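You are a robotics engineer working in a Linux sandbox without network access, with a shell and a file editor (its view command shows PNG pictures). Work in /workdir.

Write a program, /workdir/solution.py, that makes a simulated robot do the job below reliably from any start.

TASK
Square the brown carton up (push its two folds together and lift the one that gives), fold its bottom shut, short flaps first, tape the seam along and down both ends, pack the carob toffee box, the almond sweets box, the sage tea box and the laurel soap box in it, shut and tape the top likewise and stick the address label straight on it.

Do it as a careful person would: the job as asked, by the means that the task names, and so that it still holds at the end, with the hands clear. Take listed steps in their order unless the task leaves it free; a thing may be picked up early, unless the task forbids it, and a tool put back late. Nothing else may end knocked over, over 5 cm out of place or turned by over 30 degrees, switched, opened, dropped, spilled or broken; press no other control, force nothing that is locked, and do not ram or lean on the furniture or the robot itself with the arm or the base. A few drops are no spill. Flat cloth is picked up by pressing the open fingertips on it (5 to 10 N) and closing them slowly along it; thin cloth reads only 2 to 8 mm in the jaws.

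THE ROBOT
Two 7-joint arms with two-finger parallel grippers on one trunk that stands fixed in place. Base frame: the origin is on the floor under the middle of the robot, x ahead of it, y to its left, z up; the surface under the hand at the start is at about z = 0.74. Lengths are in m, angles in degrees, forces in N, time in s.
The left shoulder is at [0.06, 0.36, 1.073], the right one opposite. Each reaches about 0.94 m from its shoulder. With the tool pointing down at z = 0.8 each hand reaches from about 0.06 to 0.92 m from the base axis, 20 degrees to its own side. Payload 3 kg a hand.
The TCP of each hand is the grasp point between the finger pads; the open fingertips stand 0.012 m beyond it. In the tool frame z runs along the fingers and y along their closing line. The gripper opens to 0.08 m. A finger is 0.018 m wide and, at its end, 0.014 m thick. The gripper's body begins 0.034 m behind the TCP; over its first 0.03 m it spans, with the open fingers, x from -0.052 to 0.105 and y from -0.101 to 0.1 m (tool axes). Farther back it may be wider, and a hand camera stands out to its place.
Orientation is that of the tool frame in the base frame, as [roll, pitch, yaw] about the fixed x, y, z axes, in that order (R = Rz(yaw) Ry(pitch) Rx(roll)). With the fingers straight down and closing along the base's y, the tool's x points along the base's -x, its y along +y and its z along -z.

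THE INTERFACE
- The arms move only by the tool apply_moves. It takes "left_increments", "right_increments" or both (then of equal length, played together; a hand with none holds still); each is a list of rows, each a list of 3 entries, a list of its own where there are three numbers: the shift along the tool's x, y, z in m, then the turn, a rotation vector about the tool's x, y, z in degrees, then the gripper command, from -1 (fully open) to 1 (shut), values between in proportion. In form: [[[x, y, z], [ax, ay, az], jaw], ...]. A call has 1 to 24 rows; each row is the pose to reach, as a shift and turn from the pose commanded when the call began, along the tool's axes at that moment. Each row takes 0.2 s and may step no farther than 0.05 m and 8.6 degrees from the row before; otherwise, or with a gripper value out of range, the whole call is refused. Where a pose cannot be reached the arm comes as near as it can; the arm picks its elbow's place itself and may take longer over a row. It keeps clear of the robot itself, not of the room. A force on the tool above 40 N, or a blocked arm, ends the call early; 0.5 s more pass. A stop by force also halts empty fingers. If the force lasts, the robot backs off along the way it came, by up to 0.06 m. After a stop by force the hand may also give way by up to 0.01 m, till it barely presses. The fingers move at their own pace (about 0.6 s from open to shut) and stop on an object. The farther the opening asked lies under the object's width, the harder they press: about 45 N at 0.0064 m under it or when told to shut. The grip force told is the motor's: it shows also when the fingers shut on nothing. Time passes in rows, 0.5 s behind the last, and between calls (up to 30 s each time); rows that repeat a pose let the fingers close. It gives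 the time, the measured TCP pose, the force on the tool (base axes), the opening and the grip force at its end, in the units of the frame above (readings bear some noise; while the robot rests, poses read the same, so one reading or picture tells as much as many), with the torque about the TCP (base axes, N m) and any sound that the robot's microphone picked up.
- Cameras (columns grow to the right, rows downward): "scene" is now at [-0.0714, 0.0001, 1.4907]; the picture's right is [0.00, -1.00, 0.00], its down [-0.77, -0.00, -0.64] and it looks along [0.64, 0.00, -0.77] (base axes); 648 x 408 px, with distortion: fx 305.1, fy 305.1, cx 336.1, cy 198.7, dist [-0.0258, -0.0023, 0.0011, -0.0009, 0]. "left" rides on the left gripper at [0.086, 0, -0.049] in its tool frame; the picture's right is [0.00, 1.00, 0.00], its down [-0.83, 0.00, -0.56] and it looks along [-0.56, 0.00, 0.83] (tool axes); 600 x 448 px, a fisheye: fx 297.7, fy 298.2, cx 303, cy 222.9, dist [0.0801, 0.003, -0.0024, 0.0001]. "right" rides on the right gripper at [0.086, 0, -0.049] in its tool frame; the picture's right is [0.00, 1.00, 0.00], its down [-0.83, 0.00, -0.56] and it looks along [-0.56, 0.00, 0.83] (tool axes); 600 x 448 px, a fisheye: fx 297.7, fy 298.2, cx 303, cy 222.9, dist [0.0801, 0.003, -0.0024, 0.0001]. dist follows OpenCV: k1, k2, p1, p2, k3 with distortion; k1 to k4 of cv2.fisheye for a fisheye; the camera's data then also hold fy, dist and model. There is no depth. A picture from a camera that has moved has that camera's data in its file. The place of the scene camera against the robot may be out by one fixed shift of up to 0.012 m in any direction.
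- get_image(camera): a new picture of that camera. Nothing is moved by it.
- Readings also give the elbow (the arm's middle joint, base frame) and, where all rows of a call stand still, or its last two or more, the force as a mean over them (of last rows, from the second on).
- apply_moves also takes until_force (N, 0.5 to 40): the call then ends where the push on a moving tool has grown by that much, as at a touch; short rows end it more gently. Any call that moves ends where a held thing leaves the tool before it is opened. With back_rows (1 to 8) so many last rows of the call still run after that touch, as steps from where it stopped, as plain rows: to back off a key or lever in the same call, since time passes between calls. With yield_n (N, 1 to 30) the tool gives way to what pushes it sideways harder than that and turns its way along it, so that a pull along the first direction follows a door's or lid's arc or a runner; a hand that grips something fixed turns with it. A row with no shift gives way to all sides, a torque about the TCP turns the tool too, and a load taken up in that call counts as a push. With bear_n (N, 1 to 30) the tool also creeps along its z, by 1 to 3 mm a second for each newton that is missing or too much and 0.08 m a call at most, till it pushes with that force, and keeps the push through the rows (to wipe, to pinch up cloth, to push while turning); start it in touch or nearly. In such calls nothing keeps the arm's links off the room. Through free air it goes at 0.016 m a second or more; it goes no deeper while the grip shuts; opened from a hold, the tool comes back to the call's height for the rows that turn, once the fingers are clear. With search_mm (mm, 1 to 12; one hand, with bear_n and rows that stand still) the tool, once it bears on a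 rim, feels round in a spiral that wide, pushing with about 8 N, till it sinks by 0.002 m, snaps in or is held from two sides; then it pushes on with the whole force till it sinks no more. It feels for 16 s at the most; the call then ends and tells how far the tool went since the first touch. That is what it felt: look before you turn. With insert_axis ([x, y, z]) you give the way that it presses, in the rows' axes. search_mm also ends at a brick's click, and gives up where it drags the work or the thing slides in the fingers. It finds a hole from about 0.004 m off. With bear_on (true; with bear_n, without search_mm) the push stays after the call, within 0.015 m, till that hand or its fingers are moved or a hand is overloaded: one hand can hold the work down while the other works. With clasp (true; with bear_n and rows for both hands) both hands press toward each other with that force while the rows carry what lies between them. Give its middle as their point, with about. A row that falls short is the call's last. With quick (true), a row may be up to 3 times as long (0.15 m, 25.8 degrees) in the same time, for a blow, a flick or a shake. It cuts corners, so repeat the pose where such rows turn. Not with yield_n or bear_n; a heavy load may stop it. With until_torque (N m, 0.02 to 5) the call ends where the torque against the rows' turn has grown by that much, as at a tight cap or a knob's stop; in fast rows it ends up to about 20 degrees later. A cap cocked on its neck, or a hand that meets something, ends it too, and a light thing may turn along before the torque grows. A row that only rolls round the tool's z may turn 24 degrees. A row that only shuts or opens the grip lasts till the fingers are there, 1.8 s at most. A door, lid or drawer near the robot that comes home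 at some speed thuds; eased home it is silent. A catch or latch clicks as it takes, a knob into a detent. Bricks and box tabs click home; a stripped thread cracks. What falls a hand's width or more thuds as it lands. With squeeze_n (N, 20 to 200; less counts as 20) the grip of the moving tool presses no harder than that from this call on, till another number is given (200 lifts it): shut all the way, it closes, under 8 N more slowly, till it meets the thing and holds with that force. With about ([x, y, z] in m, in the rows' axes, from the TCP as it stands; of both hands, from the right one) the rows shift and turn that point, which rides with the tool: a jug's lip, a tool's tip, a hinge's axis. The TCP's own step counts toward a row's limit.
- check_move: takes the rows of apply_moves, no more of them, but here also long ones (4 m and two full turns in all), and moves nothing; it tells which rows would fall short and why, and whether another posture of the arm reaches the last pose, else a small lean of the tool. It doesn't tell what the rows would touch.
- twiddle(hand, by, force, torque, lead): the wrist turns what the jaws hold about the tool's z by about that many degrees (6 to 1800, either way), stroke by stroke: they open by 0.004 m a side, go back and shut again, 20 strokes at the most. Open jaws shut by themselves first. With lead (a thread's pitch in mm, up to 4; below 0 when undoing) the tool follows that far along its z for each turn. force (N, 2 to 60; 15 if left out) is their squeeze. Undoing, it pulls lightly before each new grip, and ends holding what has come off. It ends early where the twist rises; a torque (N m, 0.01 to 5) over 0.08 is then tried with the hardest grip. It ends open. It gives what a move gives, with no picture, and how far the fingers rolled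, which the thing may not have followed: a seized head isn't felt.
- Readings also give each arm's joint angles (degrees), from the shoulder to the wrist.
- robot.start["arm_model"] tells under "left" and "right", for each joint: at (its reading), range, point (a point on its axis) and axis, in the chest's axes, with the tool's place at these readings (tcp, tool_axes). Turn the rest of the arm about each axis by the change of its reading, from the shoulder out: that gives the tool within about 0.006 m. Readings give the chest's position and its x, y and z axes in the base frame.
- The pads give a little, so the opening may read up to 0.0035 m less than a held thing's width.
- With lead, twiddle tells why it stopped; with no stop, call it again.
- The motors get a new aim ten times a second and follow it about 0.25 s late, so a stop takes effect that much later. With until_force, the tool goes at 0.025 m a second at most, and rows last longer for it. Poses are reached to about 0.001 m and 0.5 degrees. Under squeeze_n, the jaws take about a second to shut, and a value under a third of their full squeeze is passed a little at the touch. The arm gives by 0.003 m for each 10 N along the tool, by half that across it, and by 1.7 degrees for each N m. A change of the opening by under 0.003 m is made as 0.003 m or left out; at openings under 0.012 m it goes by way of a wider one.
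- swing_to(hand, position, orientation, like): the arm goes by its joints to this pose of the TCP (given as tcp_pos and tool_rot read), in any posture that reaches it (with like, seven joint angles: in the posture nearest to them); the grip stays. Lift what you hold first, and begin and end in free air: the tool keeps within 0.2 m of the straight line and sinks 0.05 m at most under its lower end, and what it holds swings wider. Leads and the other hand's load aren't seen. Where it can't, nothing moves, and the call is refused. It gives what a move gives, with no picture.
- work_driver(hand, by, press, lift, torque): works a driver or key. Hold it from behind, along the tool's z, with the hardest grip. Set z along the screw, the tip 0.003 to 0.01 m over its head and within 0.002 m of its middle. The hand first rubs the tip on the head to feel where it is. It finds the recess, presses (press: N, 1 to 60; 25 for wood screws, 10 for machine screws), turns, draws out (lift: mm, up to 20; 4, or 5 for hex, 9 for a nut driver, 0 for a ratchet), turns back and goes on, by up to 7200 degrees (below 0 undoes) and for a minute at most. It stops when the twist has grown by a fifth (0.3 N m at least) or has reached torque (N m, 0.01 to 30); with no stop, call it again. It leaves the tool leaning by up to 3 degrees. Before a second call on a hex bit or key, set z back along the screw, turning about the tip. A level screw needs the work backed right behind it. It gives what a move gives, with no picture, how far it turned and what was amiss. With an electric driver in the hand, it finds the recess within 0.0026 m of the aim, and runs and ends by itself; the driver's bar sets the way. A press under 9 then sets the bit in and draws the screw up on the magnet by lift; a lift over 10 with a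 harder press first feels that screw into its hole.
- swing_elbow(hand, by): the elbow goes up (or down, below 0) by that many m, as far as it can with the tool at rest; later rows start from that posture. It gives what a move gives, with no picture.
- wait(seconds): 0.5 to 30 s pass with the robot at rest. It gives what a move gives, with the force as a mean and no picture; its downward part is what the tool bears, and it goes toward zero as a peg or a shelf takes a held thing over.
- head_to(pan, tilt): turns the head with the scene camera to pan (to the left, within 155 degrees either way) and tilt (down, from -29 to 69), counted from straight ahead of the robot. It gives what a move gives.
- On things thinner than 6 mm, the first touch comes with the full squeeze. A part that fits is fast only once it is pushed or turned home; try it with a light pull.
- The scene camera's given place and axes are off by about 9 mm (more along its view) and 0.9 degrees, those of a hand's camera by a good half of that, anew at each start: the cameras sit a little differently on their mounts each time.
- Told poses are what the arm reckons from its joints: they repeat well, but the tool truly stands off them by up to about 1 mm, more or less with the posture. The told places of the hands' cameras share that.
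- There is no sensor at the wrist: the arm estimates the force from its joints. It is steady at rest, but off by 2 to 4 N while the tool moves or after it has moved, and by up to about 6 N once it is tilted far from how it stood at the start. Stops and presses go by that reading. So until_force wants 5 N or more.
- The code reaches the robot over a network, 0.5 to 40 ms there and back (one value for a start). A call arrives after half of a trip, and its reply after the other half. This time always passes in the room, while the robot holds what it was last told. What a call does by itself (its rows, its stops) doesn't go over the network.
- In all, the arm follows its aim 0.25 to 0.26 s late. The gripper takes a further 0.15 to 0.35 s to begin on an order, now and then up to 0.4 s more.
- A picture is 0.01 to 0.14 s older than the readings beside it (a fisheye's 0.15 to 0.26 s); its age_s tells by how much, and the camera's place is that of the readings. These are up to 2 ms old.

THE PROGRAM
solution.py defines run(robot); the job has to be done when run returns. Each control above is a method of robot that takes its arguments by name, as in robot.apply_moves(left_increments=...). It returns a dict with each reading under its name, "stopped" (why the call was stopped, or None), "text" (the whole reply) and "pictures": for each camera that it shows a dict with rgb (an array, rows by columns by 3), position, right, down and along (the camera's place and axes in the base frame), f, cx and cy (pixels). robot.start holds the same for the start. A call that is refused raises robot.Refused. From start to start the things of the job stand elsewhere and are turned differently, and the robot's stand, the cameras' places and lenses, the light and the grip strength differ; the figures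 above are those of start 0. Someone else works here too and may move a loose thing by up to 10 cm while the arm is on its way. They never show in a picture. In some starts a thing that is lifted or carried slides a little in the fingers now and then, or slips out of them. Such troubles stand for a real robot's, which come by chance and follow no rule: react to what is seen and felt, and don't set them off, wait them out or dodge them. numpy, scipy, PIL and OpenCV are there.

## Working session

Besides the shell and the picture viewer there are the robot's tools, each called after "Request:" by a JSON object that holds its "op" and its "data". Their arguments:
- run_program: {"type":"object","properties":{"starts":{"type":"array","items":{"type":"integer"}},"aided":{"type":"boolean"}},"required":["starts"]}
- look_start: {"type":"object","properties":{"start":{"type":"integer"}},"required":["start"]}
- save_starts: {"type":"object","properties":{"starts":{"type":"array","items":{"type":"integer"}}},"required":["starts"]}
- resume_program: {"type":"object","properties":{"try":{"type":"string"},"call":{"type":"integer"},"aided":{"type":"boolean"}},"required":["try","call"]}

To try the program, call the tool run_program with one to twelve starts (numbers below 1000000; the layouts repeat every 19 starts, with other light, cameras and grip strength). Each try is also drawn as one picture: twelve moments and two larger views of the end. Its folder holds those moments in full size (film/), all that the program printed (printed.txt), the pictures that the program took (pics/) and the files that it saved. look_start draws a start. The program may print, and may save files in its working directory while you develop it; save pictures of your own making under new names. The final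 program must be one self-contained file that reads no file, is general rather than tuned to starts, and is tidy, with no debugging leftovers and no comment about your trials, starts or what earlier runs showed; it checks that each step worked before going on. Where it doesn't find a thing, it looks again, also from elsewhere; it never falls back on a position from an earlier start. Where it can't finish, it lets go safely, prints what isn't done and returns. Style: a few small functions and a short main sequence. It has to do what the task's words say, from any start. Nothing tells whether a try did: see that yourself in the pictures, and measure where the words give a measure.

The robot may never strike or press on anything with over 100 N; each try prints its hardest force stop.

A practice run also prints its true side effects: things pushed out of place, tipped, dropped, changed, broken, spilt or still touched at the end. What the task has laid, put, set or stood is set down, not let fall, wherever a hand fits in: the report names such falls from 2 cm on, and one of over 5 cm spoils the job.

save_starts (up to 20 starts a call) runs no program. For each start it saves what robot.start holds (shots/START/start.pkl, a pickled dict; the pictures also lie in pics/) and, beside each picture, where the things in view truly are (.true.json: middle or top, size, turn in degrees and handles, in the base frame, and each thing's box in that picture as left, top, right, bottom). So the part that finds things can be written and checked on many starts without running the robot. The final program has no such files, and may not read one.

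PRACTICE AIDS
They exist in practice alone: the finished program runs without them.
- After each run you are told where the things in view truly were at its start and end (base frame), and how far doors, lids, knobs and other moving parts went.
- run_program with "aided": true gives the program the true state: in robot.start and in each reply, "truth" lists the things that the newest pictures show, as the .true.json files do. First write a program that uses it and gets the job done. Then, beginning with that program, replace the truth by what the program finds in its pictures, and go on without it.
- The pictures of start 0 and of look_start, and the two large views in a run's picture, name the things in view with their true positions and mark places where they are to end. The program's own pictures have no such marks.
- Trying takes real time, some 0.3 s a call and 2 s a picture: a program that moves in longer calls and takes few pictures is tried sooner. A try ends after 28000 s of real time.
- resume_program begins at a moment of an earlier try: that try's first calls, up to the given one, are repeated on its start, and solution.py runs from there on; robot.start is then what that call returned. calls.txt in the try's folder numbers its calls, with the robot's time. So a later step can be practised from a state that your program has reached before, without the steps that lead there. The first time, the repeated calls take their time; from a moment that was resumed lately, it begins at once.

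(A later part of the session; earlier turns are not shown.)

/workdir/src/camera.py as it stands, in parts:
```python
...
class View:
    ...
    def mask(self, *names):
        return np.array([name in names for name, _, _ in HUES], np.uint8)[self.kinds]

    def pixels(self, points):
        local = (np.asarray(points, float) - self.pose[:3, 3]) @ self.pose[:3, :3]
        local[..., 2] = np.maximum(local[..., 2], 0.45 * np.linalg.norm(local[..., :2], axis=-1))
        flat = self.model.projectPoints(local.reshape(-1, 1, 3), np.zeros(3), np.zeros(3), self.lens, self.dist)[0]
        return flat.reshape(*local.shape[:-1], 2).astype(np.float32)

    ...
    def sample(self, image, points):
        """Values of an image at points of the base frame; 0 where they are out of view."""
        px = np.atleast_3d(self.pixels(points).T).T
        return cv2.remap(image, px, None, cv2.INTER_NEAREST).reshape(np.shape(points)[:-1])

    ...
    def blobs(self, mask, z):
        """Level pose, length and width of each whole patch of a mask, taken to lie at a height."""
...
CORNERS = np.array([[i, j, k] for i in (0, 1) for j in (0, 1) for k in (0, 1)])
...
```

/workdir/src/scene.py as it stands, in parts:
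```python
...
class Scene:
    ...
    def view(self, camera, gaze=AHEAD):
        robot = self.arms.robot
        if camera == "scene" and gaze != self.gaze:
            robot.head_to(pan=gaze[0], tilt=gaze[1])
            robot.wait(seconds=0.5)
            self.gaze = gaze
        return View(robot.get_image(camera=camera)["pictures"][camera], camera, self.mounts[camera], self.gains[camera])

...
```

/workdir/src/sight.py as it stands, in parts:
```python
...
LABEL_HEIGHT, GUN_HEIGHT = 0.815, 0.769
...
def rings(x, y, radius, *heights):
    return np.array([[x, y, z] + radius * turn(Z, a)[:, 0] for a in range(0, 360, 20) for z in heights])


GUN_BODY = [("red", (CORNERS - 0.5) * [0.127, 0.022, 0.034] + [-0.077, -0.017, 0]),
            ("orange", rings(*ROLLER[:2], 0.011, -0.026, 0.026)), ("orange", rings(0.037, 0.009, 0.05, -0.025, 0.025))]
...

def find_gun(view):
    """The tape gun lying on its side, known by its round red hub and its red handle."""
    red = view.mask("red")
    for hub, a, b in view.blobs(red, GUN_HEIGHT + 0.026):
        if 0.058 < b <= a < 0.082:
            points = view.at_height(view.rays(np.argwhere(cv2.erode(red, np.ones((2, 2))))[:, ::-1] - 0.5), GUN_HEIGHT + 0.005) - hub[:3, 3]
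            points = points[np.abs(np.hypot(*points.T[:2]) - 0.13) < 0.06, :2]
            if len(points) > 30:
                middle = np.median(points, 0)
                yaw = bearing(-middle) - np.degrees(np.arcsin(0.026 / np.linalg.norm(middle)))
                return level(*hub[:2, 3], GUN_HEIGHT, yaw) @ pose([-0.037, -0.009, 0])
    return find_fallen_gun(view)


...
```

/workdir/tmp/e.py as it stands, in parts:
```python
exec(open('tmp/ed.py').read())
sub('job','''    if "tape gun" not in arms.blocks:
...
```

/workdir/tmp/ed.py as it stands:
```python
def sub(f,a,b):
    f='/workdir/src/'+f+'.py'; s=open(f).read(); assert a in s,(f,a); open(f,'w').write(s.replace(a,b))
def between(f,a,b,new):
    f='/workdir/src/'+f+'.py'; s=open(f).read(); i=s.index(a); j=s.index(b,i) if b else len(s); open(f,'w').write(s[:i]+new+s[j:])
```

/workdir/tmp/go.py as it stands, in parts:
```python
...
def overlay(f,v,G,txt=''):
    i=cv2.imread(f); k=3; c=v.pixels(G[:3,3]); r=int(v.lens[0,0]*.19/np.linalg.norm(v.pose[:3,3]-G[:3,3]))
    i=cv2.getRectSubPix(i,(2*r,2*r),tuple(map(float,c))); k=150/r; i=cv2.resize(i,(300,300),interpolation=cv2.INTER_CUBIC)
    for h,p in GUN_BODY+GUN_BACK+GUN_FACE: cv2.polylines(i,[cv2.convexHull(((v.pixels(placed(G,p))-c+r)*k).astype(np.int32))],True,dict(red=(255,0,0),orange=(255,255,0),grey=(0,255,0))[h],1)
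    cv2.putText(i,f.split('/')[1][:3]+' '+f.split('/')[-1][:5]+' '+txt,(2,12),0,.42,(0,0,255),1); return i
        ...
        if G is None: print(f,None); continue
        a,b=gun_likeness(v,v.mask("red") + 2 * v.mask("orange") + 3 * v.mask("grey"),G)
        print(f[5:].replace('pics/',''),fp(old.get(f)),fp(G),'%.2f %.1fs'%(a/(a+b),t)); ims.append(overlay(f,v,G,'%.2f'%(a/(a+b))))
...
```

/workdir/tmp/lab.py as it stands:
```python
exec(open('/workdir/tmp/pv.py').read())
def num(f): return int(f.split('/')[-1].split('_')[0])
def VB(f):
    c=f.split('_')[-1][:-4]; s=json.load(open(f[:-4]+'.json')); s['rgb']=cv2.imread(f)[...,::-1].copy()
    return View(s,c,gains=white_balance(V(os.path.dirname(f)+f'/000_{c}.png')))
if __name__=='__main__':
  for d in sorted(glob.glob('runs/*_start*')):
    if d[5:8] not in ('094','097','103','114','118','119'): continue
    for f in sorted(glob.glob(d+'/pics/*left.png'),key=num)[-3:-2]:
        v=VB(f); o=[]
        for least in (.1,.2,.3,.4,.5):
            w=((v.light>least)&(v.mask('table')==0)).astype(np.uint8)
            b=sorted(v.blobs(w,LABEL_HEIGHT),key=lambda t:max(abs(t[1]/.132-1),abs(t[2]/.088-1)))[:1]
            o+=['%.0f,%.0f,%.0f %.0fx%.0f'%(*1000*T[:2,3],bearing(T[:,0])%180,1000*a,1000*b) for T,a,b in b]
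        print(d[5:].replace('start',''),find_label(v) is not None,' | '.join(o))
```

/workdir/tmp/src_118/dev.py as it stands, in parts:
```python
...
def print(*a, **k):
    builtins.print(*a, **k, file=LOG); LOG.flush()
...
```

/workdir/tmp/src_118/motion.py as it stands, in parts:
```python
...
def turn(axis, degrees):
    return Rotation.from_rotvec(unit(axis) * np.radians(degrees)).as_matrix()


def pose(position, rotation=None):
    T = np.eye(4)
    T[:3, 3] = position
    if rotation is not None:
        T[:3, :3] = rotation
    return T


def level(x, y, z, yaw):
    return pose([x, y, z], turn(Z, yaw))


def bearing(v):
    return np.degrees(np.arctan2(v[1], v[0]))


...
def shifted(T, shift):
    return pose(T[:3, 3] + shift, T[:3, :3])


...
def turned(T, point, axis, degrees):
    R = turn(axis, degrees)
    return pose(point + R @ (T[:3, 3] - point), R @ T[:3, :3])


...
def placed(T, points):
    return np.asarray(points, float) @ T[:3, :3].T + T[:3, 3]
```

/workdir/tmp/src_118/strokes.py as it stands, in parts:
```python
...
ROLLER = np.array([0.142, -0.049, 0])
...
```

View /workdir/tmp/a.jpg

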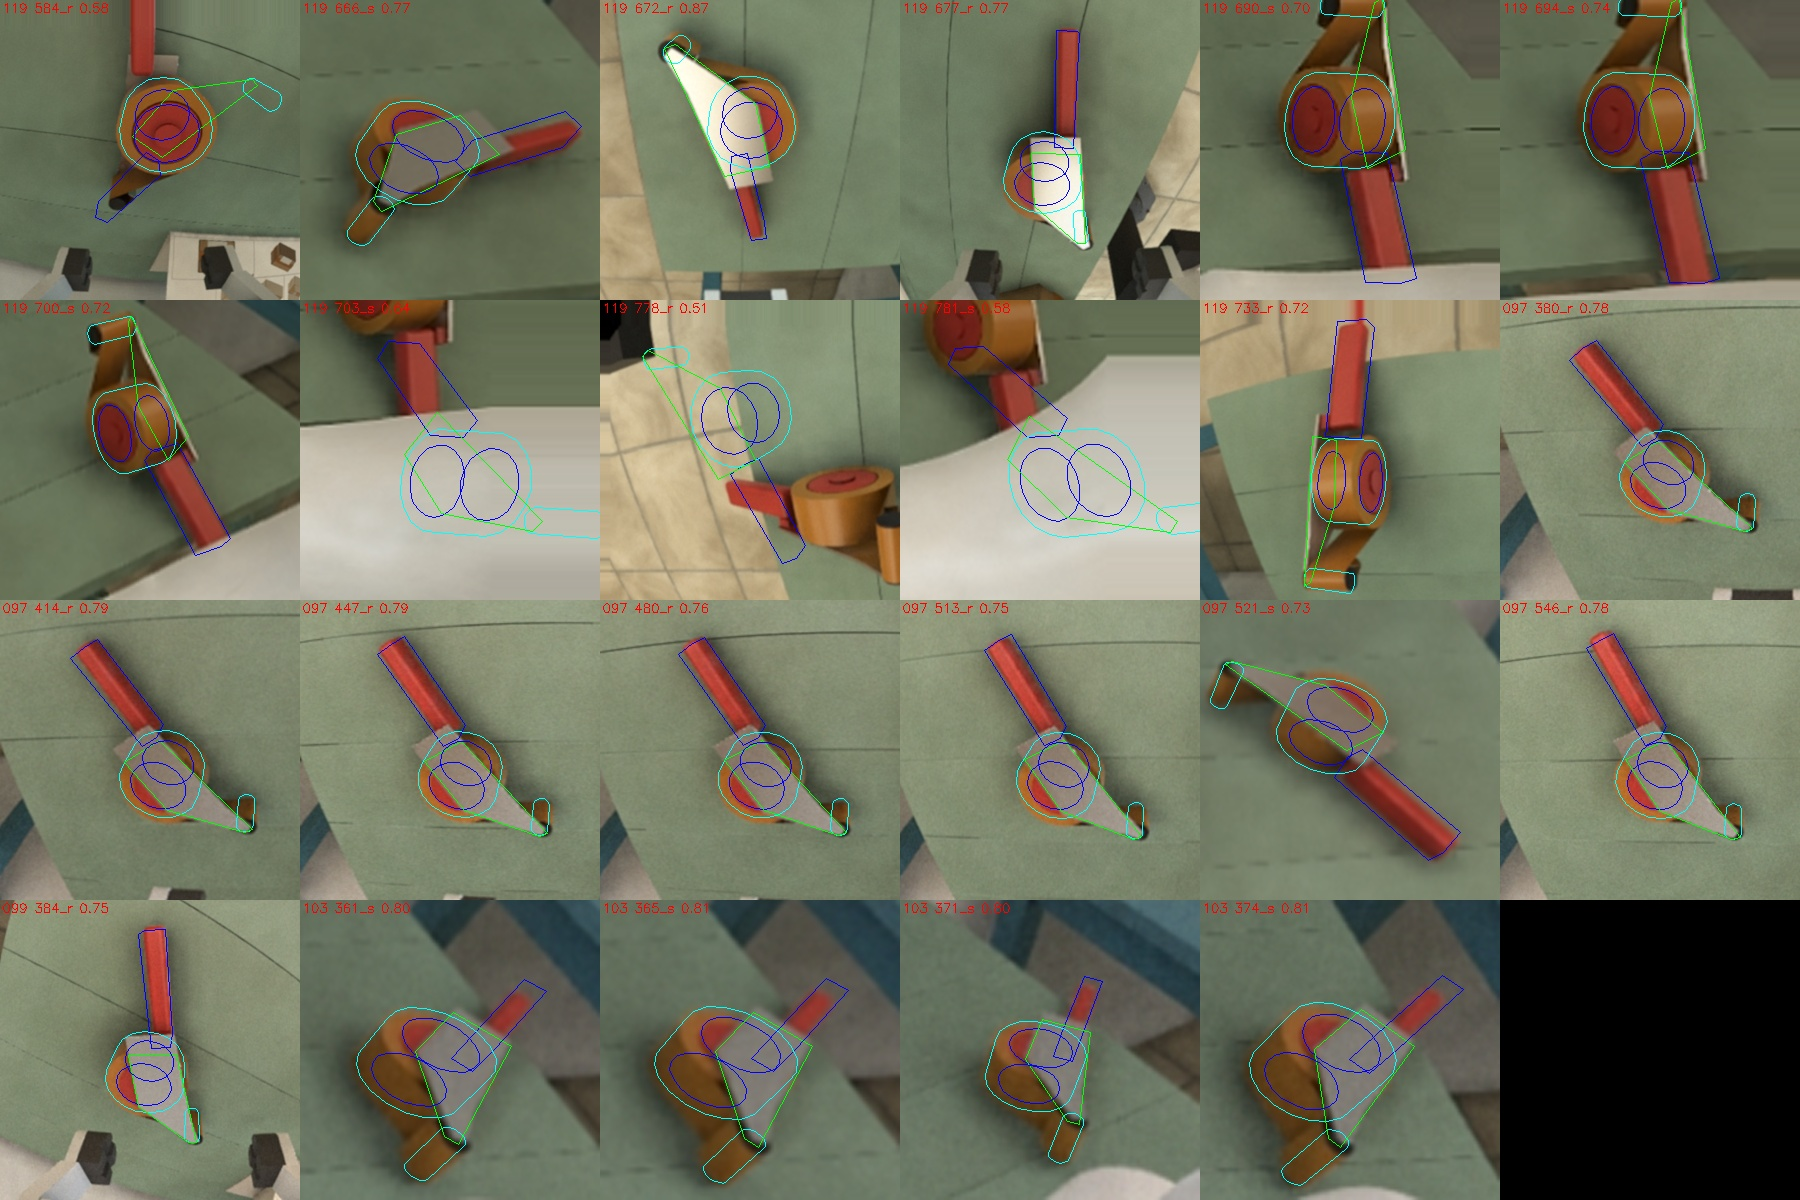

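```bash
cd /workdir && export OMP_NUM_THREADS=1 && python3 - <<'E'
exec(open('tmp/ed.py').read())
between('sight','GUN_BODY =','def find_gun(','''RED, ORANGE, OTHER = 1, 2, 3
GUN_BODY = [(RED, (CORNERS - 0.5) * [0.128, 0.021, 0.028] + [-0.083, -0.017, 0]),
            (ORANGE, rings(*ROLLER[:2], 0.011, -0.026, 0.026)), (ORANGE, rings(0.037, 0.009, 0.053, -0.025, 0.025))]
GUN_FACE = [(RED, rings(0.037, 0.009, 0.035, 0.026))]
GUN_BACK = [(RED, rings(0.037, 0.009, 0.035, -0.026)),
            (OTHER, np.array([[x, y, -0.029] for x, y in ((-0.03, -0.036), (0.146, -0.056), (0.146, -0.044), (0.06, 0.024), (-0.03, 0.022))]))]
GUN_RESTS = [np.eye(4), pose([0, 0, 0], turn(X, 180)), pose(0.015 * Z, turn(Y, -7) @ turn(X, 90)), pose(0.016 * Z, turn(Y, -24) @ turn(X, -90))]


def gun_likeness(view, colours, G):
    """How many pixels are red or orange as the tape gun in a pose would make them, and how many of its pixels look wrong."""
    face_shows = (view.pose[:3, 3] - G[:3, 3]) @ G[:3, 2] > 0
    parts = GUN_BACK + GUN_BODY + GUN_FACE if face_shows else GUN_BODY + GUN_BACK
    hulls = [cv2.convexHull(np.round(view.pixels(placed(G, points))).astype(np.int32)) for _, points in parts]
    x, y, width, height = cv2.boundingRect(np.clip(np.vstack(hulls), 0, np.int32(colours.shape[::-1]) - 1))
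    drawn, seen = np.zeros((height, width), np.uint8), colours[y:y + height, x:x + width]
    for (colour, _), hull in zip(parts, hulls):
        cv2.fillConvexPoly(drawn, hull - np.int32([x, y]), colour)
    return np.array([np.sum((drawn == seen) & (seen != OTHER)), np.sum((drawn != seen) & (drawn > 0))])


def find_fallen_gun(view):
    """The pose, on either side or on either edge, in which the tape gun would look like a red patch and what is around that."""
    def worth(G):
        return gun_likeness(view, colours, G) @ [1, -0.7]

    def refined(G):
        for step in np.repeat([0.012, 0.006, 0.002], 3):
            for way in turn(Z, bearing(G[:, 0])).T[:2]:
                G = max((shifted(G, s * step * way) for s in (0, 1, -1)), key=worth)
            G = max((turned(G, placed(G, 0.03 * X), Z, s * 600 * step) for s in (0, 1, -1)), key=worth)
        return G

    colours = np.select([view.mask("red") > 0, view.mask("orange") > 0], [RED, ORANGE], OTHER)
    lines = [level(*T[:2, 3], GUN_HEIGHT, yaw) @ pose(along * X) for T, length, _ in view.blobs(view.mask("red"), GUN_HEIGHT + 0.015)
             if 0.05 < length < 0.25 for yaw in range(0, 360, 20) for along in (0.08, -0.03)]
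    fits = [refined(G) for rest in GUN_RESTS for G in sorted((F @ rest for F in lines), key=worth)[-3:]]
    if fits:
        G = max(fits, key=worth)
        return G


''')
E
sed -i 's/v.mask("red") + 2 \* v.mask("orange") + 3 \* v.mask("grey")/np.select([v.mask("red") > 0, v.mask("orange") > 0], [RED, ORANGE], OTHER)/; s/dict(red=(255,0,0),orange=(255,255,0),grey=(0,255,0))\[h\]/[0,(255,0,0),(255,255,0),(0,255,0)][h]/' tmp/go.py; python3 tmp/go.py
```

```text
119_start121/584_right.png None (0.611,-0.506,0.769,-146,up1.0) 0.75 0.3s
119_start121/666_scene.png (0.457,-0.691,0.769,108,up-1.0) (0.473,-0.695,0.769,102,up-1.0) 0.64 0.3s
119_start121/672_right.png (0.485,-0.682,0.769,103,up-1.0) (0.486,-0.686,0.769,102,up-1.0) 0.69 0.3s
119_start121/677_right.png (0.475,-0.674,0.769,103,up-1.0) (0.508,-0.863,0.769,-64,up-1.0) 0.57 0.3s
119_start121/690_scene.png None (0.422,-0.720,0.785,-2,up0.0) 0.72 0.3s
119_start121/694_scene.png None (0.422,-0.720,0.785,-3,up0.0) 0.77 0.3s
119_start121/700_scene.png None (0.411,-0.714,0.785,-4,up0.0) 0.74 0.3s
119_start121/703_scene.png (0.559,-0.768,0.784,-35,up0.0) (0.422,-0.717,0.785,-4,up0.0) 0.71 0.3s
119_start121/778_right.png None (0.437,-0.707,0.784,0,up0.0) 0.51 0.2s
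119_start121/781_scene.png None (0.421,-0.720,0.785,-2,up0.0) 0.61 0.3s
119_start121/733_right.png None (0.440,-0.695,0.785,0,up0.0) 0.72 0.2s
runs/119_start121/pics/797_right.png None
097_start84/380_right.png (0.600,-0.647,0.769,31,up-1.0) (0.600,-0.653,0.769,31,up-1.0) 0.72 0.2s
097_start84/414_right.png (0.590,-0.639,0.769,30,up-1.0) (0.590,-0.645,0.769,30,up-1.0) 0.71 0.2s
097_start84/447_right.png (0.581,-0.632,0.769,28,up-1.0) (0.581,-0.637,0.769,27,up-1.0) 0.73 0.2s
097_start84/480_right.png (0.572,-0.623,0.769,27,up-1.0) (0.572,-0.627,0.769,26,up-1.0) 0.67 0.2s
097_start84/513_right.png (0.564,-0.615,0.769,25,up-1.0) (0.563,-0.618,0.769,25,up-1.0) 0.67 0.2s
097_start84/521_scene.png (0.542,-0.596,0.769,21,up-1.0) (0.547,-0.609,0.769,18,up-1.0) 0.58 0.3s
097_start84/546_right.png (0.556,-0.607,0.769,24,up-1.0) (0.363,-0.649,0.769,-160,up-1.0) 0.41 0.3s
099_start84/384_right.png (0.607,-0.657,0.769,32,up-1.0) (0.438,-0.737,0.769,-141,up-1.0) 0.59 0.3s
103_start90/361_scene.png (0.475,-0.841,0.769,125,up-1.0) (0.482,-0.852,0.769,124,up-1.0) 0.68 0.3s
103_start90/365_scene.png (0.475,-0.842,0.769,125,up-1.0) (0.478,-0.850,0.769,125,up-1.0) 0.69 0.3s
103_start90/371_scene.png (0.485,-0.858,0.769,124,up-1.0) (0.489,-0.868,0.769,125,up-1.0) 0.68 0.3s
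103_start90/374_scene.png (0.467,-0.840,0.769,125,up-1.0) (0.476,-0.852,0.769,125,up-1.0) 0.69 0.3s
```

View /workdir/tmp/a.jpg

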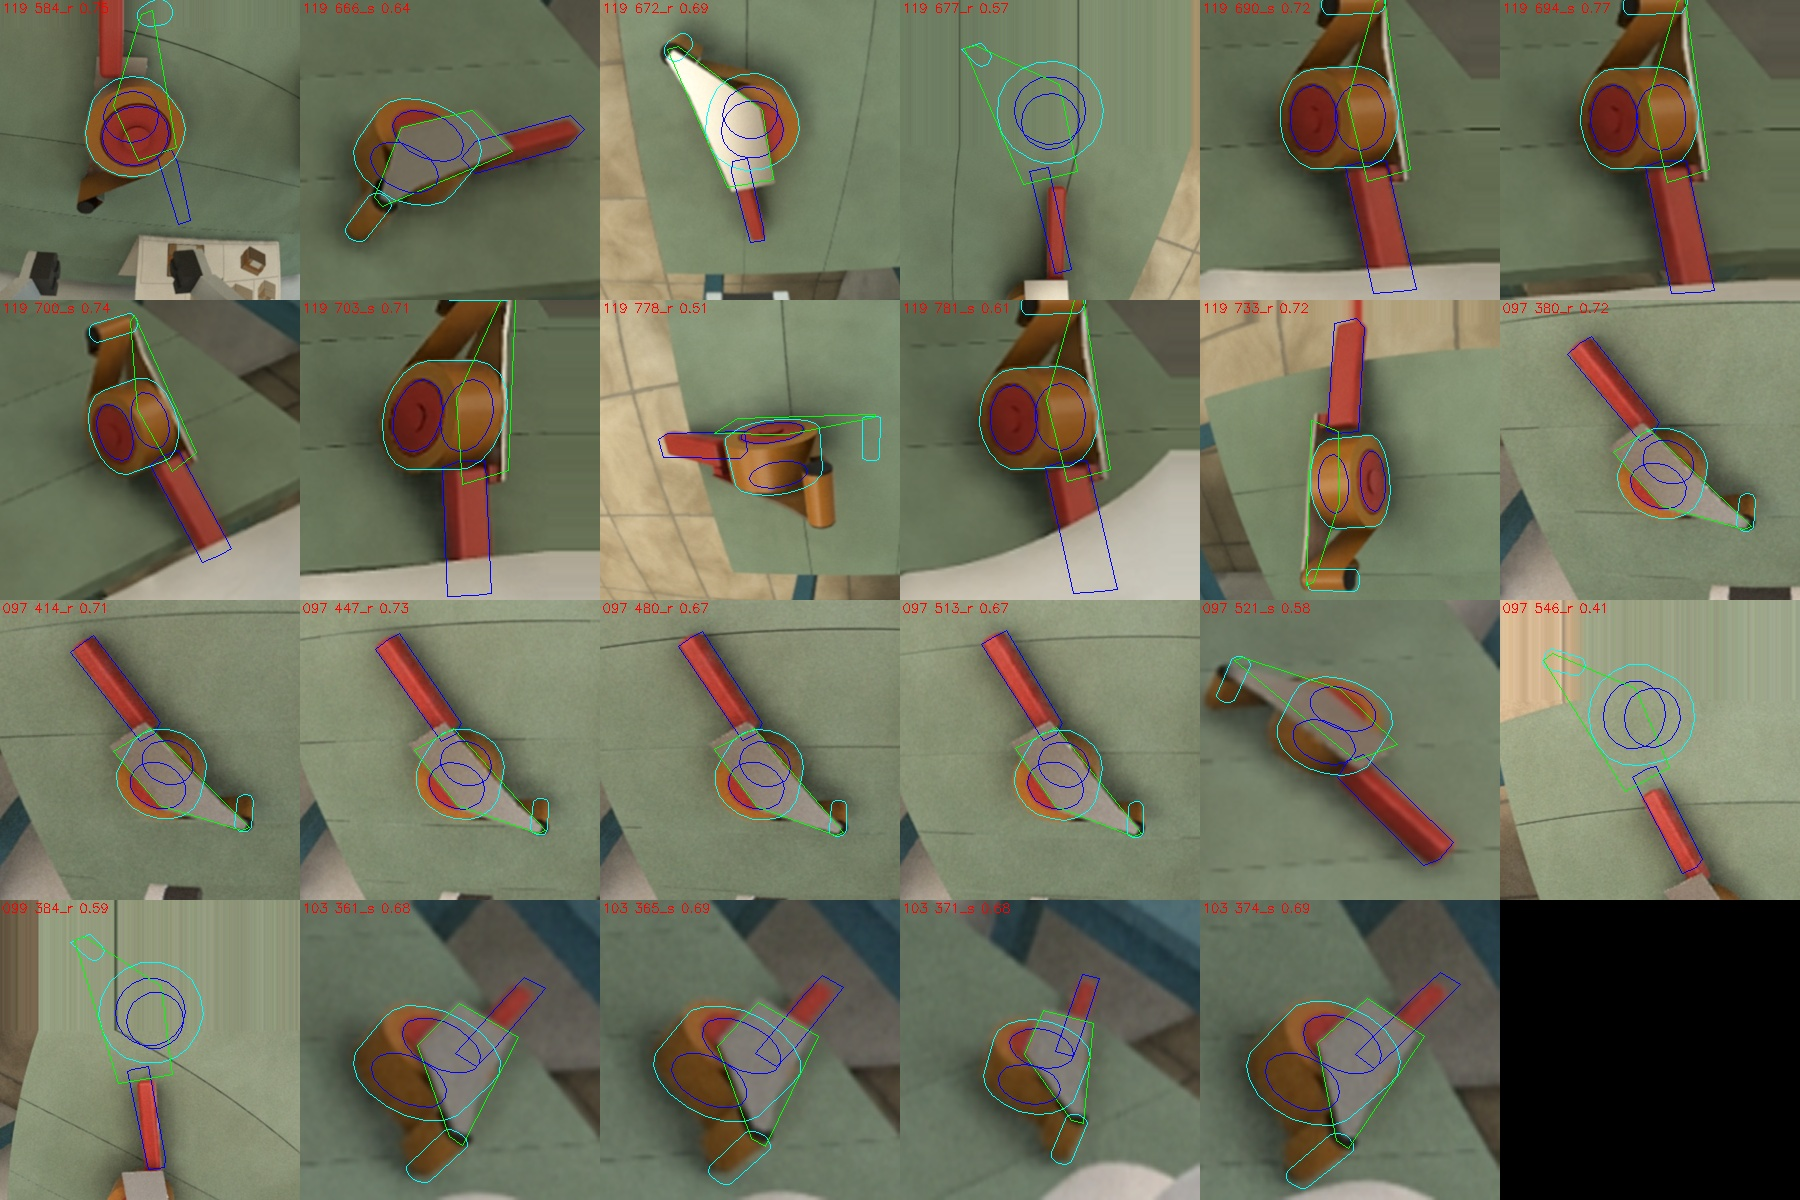

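```bash
cd /workdir && export OMP_NUM_THREADS=1 && python3 - <<'E'
exec(open('tmp/ed.py').read())
between('sight','    colours = np.select(','def find_gun(','''    def roll_shows(G):
        return view.sample(colours, placed(G, [[0.037, 0.009, 0], [0.037, 0.04, 0]])).tolist().count(OTHER) < 2 and view.sample(colours, placed(G, [[0.037, 0.009, 0]]))[0]

    colours = np.select([view.mask("red") > 0, view.mask("orange") > 0], [RED, ORANGE], OTHER).astype(np.uint8)
    lines = [level(*T[:2, 3], GUN_HEIGHT, yaw) @ pose(along * X) for T, length, _ in view.blobs(view.mask("red"), GUN_HEIGHT + 0.015)
             if 0.05 < length < 0.25 for yaw in range(0, 360, 15) for along in (0.08, -0.03)]
    fits = [refined(G) for rest in GUN_RESTS for G in sorted(filter(roll_shows, (F @ rest for F in lines)), key=worth)[-8:]]
    G = max(filter(roll_shows, fits), key=worth, default=None)
    return G


''')
between('sight','    def roll_shows(','    colours =','''    def in_view(G):
        return view.sample(colours, placed(G, rings(0.037, 0.009, 0.05, 0))).all()

''')
sub('sight','roll_shows','in_view')
E
python3 tmp/go.py
```

```text
119_start121/584_right.png None (0.551,-0.550,0.769,11,up1.0) 0.84 0.6s
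119_start121/666_scene.png (0.457,-0.691,0.769,108,up-1.0) (0.474,-0.696,0.769,102,up-1.0) 0.65 0.8s
119_start121/672_right.png (0.485,-0.682,0.769,103,up-1.0) (0.487,-0.687,0.769,103,up-1.0) 0.69 0.6s
119_start121/677_right.png (0.475,-0.674,0.769,103,up-1.0) (0.474,-0.675,0.769,104,up-1.0) 0.65 0.6s
119_start121/690_scene.png None (0.420,-0.719,0.785,-3,up0.0) 0.73 0.8s
119_start121/694_scene.png None (0.420,-0.719,0.785,-3,up0.0) 0.77 0.8s
119_start121/700_scene.png None (0.408,-0.712,0.785,-4,up0.0) 0.74 0.8s
119_start121/703_scene.png (0.559,-0.768,0.784,-35,up0.0) (0.422,-0.717,0.785,-4,up0.0) 0.71 0.8s
119_start121/778_right.png None (0.437,-0.707,0.784,0,up0.0) 0.51 0.6s
119_start121/781_scene.png None (0.420,-0.719,0.785,-3,up0.0) 0.61 0.8s
119_start121/733_right.png None (0.439,-0.695,0.785,-2,up0.0) 0.74 0.5s
runs/119_start121/pics/797_right.png None
097_start84/380_right.png (0.600,-0.647,0.769,31,up-1.0) (0.599,-0.653,0.769,31,up-1.0) 0.72 0.6s
097_start84/414_right.png (0.590,-0.639,0.769,30,up-1.0) (0.591,-0.645,0.769,29,up-1.0) 0.72 0.6s
097_start84/447_right.png (0.581,-0.632,0.769,28,up-1.0) (0.580,-0.638,0.769,27,up-1.0) 0.73 0.6s
097_start84/480_right.png (0.572,-0.623,0.769,27,up-1.0) (0.570,-0.628,0.769,26,up-1.0) 0.68 0.6s
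097_start84/513_right.png (0.564,-0.615,0.769,25,up-1.0) (0.564,-0.619,0.769,26,up-1.0) 0.67 0.6s
097_start84/521_scene.png (0.542,-0.596,0.769,21,up-1.0) (0.541,-0.598,0.769,22,up-1.0) 0.64 0.7s
097_start84/546_right.png (0.556,-0.607,0.769,24,up-1.0) (0.555,-0.612,0.769,23,up-1.0) 0.70 0.6s
099_start84/384_right.png (0.607,-0.657,0.769,32,up-1.0) (0.606,-0.657,0.769,32,up-1.0) 0.67 0.6s
103_start90/361_scene.png (0.475,-0.841,0.769,125,up-1.0) (0.482,-0.852,0.769,124,up-1.0) 0.69 0.8s
103_start90/365_scene.png (0.475,-0.842,0.769,125,up-1.0) (0.483,-0.853,0.769,124,up-1.0) 0.70 0.8s
103_start90/371_scene.png (0.485,-0.858,0.769,124,up-1.0) (0.489,-0.868,0.769,125,up-1.0) 0.68 0.7s
103_start90/374_scene.png (0.467,-0.840,0.769,125,up-1.0) (0.476,-0.853,0.769,124,up-1.0) 0.70 0.7s
```

```bash
cd /workdir && export OMP_NUM_THREADS=1 && cat > tmp/gfp.py <<'E'
exec(open('/workdir/tmp/go.py').read().split("if __name__=='__main__':\n    import")[0])
import random,time,pickle
fs=[f for f in sorted(glob.glob('runs/11[489]_start*/pics/*.png')) if 'start121' not in f and num(f)>0]; random.seed(1); random.shuffle(fs)
t0=time.time(); out=[]; n=0; mx=0
for f in fs[int(sys.argv[1])::2]:
    if time.time()-t0>100: break
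    v=VB(f); n+=1; t=time.time(); keep=find_fallen_gun; find_fallen_gun=lambda v:None; U=find_gun(v); find_fallen_gun=keep
    if U is not None: continue
    G=find_fallen_gun(v); mx=max(mx,time.time()-t)
    if G is None: continue
    a,b=gun_likeness(v,np.select([v.mask("red") > 0, v.mask("orange") > 0], [RED, ORANGE], OTHER),G)
    if a/(a+b)>.42: out.append((a/(a+b),overlay(f,v,G,'%.2f up%.0f'%(a/(a+b),G[2,2]))))
print(n,len(out),mx); pickle.dump(out,open(f'tmp/gfp{sys.argv[1]}.pkl','wb'))
E
python3 tmp/gfp.py 0 & python3 tmp/gfp.py 1; wait; python3 - <<'E'
import pickle,cv2,numpy as np
o=sorted(pickle.load(open('/workdir/tmp/gfp0.pkl','rb'))+pickle.load(open('/workdir/tmp/gfp1.pkl','rb')),key=lambda t:t[0]); print(np.round([x[0] for x in o],2))
ims=[cv2.resize(x[1],(200,200),interpolation=cv2.INTER_AREA) for x in o][:50]
while len(ims)%10: ims.append(ims[0]*0)
cv2.imwrite('/workdir/tmp/a.jpg',np.vstack([np.hstack(ims[k:k+10]) for k in range(0,len(ims),10)]))
E
```

```text
348 40 0.8683531284332275
376 31 0.9829418659210205
[0.42 0.42 0.44 0.45 0.45 0.45 0.45 0.46 0.47 0.47 0.47 0.47 0.48 0.48
 0.48 0.48 0.48 0.5  0.5  0.5  0.5  0.5  0.5  0.51 0.51 0.51 0.51 0.52
 0.52 0.52 0.52 0.53 0.53 0.53 0.54 0.54 0.54 0.54 0.55 0.55 0.55 0.56
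 0.56 0.56 0.57 0.58 0.58 0.58 0.58 0.59 0.59 0.59 0.6  0.6  0.6  0.61
 0.61 0.61 0.62 0.62 0.62 0.62 0.62 0.63 0.64 0.65 0.66 0.67 0.72 0.75
 0.82]
```

View /workdir/tmp/a.jpg

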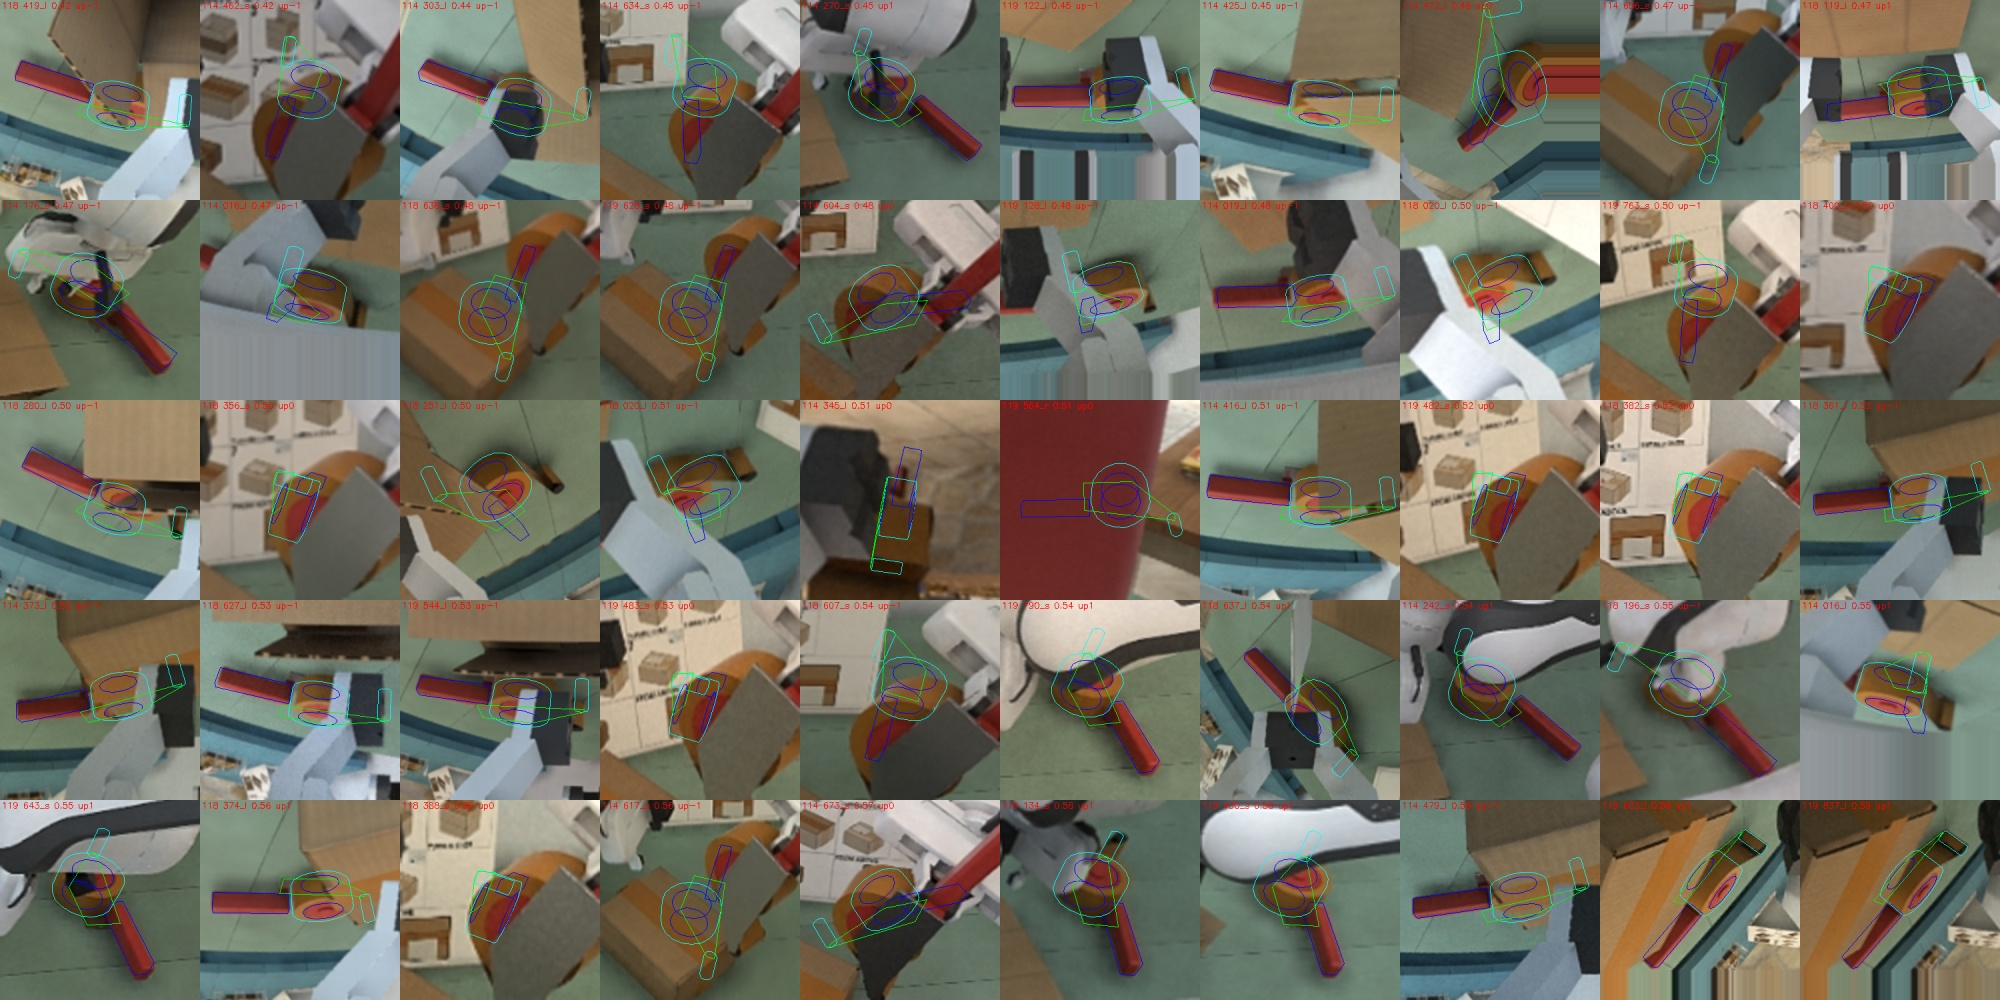

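```bash
cd /workdir; ls; ls src; wc -l src/*.py solution.py; diff -r tmp/src_118 src | head -400
```

```text
__pycache__
exp
last.sh
lg.sh
mk.sh
mkfinal.sh
pics
pics.sh
runs
shots
solution.py
src
start0
tmp
arms.py
camera.py
dev.py
devrun.py
job.py
layout.py
main.py
motion.py
reach.py
scene.py
sight.py
strokes.py
   184 src/arms.py
   146 src/camera.py
    57 src/dev.py
    68 src/devrun.py
   487 src/job.py
   338 src/layout.py
    12 src/main.py
   105 src/motion.py
   142 src/reach.py
   165 src/scene.py
   224 src/sight.py
   331 src/strokes.py
  2079 solution.py
  4338 total
diff -r tmp/src_118/camera.py src/camera.py
16c16
<     def __init__(self, shot, camera, mount=np.eye(4)):
---
>     def __init__(self, shot, camera, mount=np.eye(4), gains=1):
24c24
<         self.rgb = cv2.GaussianBlur(np.asarray(shot["rgb"], np.float32), (0, 0), 0.6)
---
>         self.rgb = cv2.GaussianBlur(np.asarray(shot["rgb"], np.float32) * np.float32(gains), (0, 0), 0.6)
diff -r tmp/src_118/job.py src/job.py
168a169
>     scene.balance()
diff -r tmp/src_118/scene.py src/scene.py
18a19
>         self.gains = {camera: 1 for camera in CAMERAS}
28c29
<         return View(robot.get_image(camera=camera)["pictures"][camera], camera, self.mounts[camera])
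---
>         return View(robot.get_image(camera=camera)["pictures"][camera], camera, self.mounts[camera], self.gains[camera])
55a57,59
>     def balance(self):
>         self.gains = {camera: gains * white_balance(self.view(camera)) for camera, gains in self.gains.items()}
> 
153c157,165
<         return self.approach(courses, [name, "carton", *touched], lambda hands: self.find(name, *map(self.view, hands)))
---
>         """A thing that does not show from the start of the course is looked for from elsewhere, once, and then gone for."""
>         def look(hands):
>             seen = [T for T in map(FINDERS[name], map(self.view, hands)) if T is not None]
>             if not seen and not from_afar:
>                 from_afar.append(self.seek(name, FINDERS[name]))
>             self.note(name, (seen or from_afar)[0])
> 
>         from_afar = []
>         return self.approach(courses, [name, "carton", *touched], look)
diff -r tmp/src_118/sight.py src/sight.py
8a9,18
> def white_balance(view):
>     """Gains that take a camera's colour cast away; the greenest large part of what lies before the robot is the table."""
>     before = GRID[50:140:2, 50:280:2]
>     colours = np.column_stack([view.sample(view.rgb[..., k], before).ravel() for k in range(3)])
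>     colours = colours[colours.min(1) > 20]
>     ratios = colours / colours[:, 1:2]
>     magenta = np.log(ratios).sum(1)
>     return [0.856, 1, 0.865] / np.median(ratios[magenta < np.percentile(magenta, 25) + 0.05], 0)
> 
> 
10,13c20,24
<     """Poses of the white patches of about a size, the best match first."""
<     white = (view.light > 0.2) & (view.mask("table") == 0)
<     found = [(max(abs(a / length - 1), abs(b / width - 1)), T) for T, a, b in view.blobs(white.astype(np.uint8), z)]
<     return [T for off, T in sorted(found, key=lambda patch: patch[0]) if off < slack]
---
>     """Poses of the white patches of about a size, the best match first; then with other ideas of how light white is."""
>     for least in (0.2, 0.3, 0.4, 0.5, 0.1):
>         white = (view.light > least) & (view.mask("table") == 0)
>         found = [(max(abs(a / length - 1), abs(b / width - 1)), T) for T, a, b in view.blobs(white.astype(np.uint8), z)]
>         yield from [T for off, T in sorted(found, key=lambda patch: patch[0]) if off < slack]
57a69,93
> def rings(x, y, radius, *heights):
>     return np.array([[x, y, z] + radius * turn(Z, a)[:, 0] for a in range(0, 360, 20) for z in heights])
> 
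> 
> RED, ORANGE, OTHER = 1, 2, 3
> GUN_BODY = [(RED, (CORNERS - 0.5) * [0.128, 0.021, 0.028] + [-0.083, -0.017, 0]),
>             (ORANGE, rings(*ROLLER[:2], 0.011, -0.026, 0.026)), (ORANGE, rings(0.037, 0.009, 0.053, -0.025, 0.025))]
> GUN_FACE = [(RED, rings(0.037, 0.009, 0.035, 0.026))]
> GUN_BACK = [(RED, rings(0.037, 0.009, 0.035, -0.026)),
>             (OTHER, np.array([[x, y, -0.029] for x, y in ((-0.03, -0.036), (0.146, -0.056), (0.146, -0.044), (0.06, 0.024), (-0.03, 0.022))]))]
> GUN_RESTS = [np.eye(4), pose([0, 0, 0], turn(X, 180)), pose(0.015 * Z, turn(Y, -7) @ turn(X, 90)), pose(0.016 * Z, turn(Y, -24) @ turn(X, -90))]
> 
> 
> def gun_likeness(view, colours, G):
>     """How many pixels are red or orange as the tape gun in a pose would make them, and how many of its pixels look wrong."""
>     face_shows = (view.pose[:3, 3] - G[:3, 3]) @ G[:3, 2] > 0
>     parts = GUN_BACK + GUN_BODY + GUN_FACE if face_shows else GUN_BODY + GUN_BACK
>     hulls = [cv2.convexHull(np.round(view.pixels(placed(G, points))).astype(np.int32)) for _, points in parts]
>     x, y, width, height = cv2.boundingRect(np.clip(np.vstack(hulls), 0, np.int32(colours.shape[::-1]) - 1))
>     drawn, seen = np.zeros((height, width), np.uint8), colours[y:y + height, x:x + width]
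>     for (colour, _), hull in zip(parts, hulls):
>         cv2.fillConvexPoly(drawn, hull - np.int32([x, y]), colour)
>     return np.array([np.sum((drawn == seen) & (seen != OTHER)), np.sum((drawn != seen) & (drawn > 0))])
> 
> 
59,72c95,114
<     """The tape gun upturned or on its edge, known by the end of its red handle and by where its grey plate and its roll show."""
<     def shows(G, points, *hues):
<         return view.sample(view.mask(*hues), placed(G, points)).mean()
< 
<     plate = [[x, -0.012, -0.029] for x in np.linspace(-0.01, 0.07, 9)]
<     roll, hub = ([[0.037, 0.009, 0] + radius * turn(Z, a)[:, 0] for a in range(40, 141, 10)] for radius in (0.044, 0.026))
<     lines = [at_level(handle, GUN_HEIGHT) @ level(0, 0, 0, yaw) @ pose((0.149 - 0.433 * a) * X)
<              for handle, a, b in view.blobs(view.mask("red"), GUN_HEIGHT + 0.008) if max(0.06, 1.9 * b) < a < 0.165 for yaw in (0, 180)]
<     for G in [F @ pose(-0.017 * Y, turn(X, 180)) for F in lines]:
<         if shows(G, plate, "grey") > 0.6 and shows(G, np.vstack([roll, hub]) - 0.018 * Z, "orange", "red") > 0.3:
<             return G
<     for G in [F @ pose(0.015 * Z, turn(X, 90)) for F in lines]:
<         if shows(G, roll, "orange") > 0.6:
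<             return G
---
>     """The pose, on either side or on either edge, in which the tape gun would look like a red patch and what is around that."""
>     def worth(G):
>         return gun_likeness(view, colours, G) @ [1, -0.7]
> 
>     def refined(G):
>         for step in np.repeat([0.012, 0.006, 0.002], 3):
>             for way in turn(Z, bearing(G[:, 0])).T[:2]:
>                 G = max((shifted(G, s * step * way) for s in (0, 1, -1)), key=worth)
>             G = max((turned(G, placed(G, 0.03 * X), Z, s * 600 * step) for s in (0, 1, -1)), key=worth)
>         return G
> 
>     def in_view(G):
>         return view.sample(colours, placed(G, rings(0.037, 0.009, 0.05, 0))).all()
> 
>     colours = np.select([view.mask("red") > 0, view.mask("orange") > 0], [RED, ORANGE], OTHER).astype(np.uint8)
>     lines = [level(*T[:2, 3], GUN_HEIGHT, yaw) @ pose(along * X) for T, length, _ in view.blobs(view.mask("red"), GUN_HEIGHT + 0.015)
>              if 0.05 < length < 0.25 for yaw in range(0, 360, 15) for along in (0.08, -0.03)]
>     fits = [refined(G) for rest in GUN_RESTS for G in sorted(filter(in_view, (F @ rest for F in lines)), key=worth)[-8:]]
>     G = max(filter(in_view, fits), key=worth, default=None)
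>     return G
```

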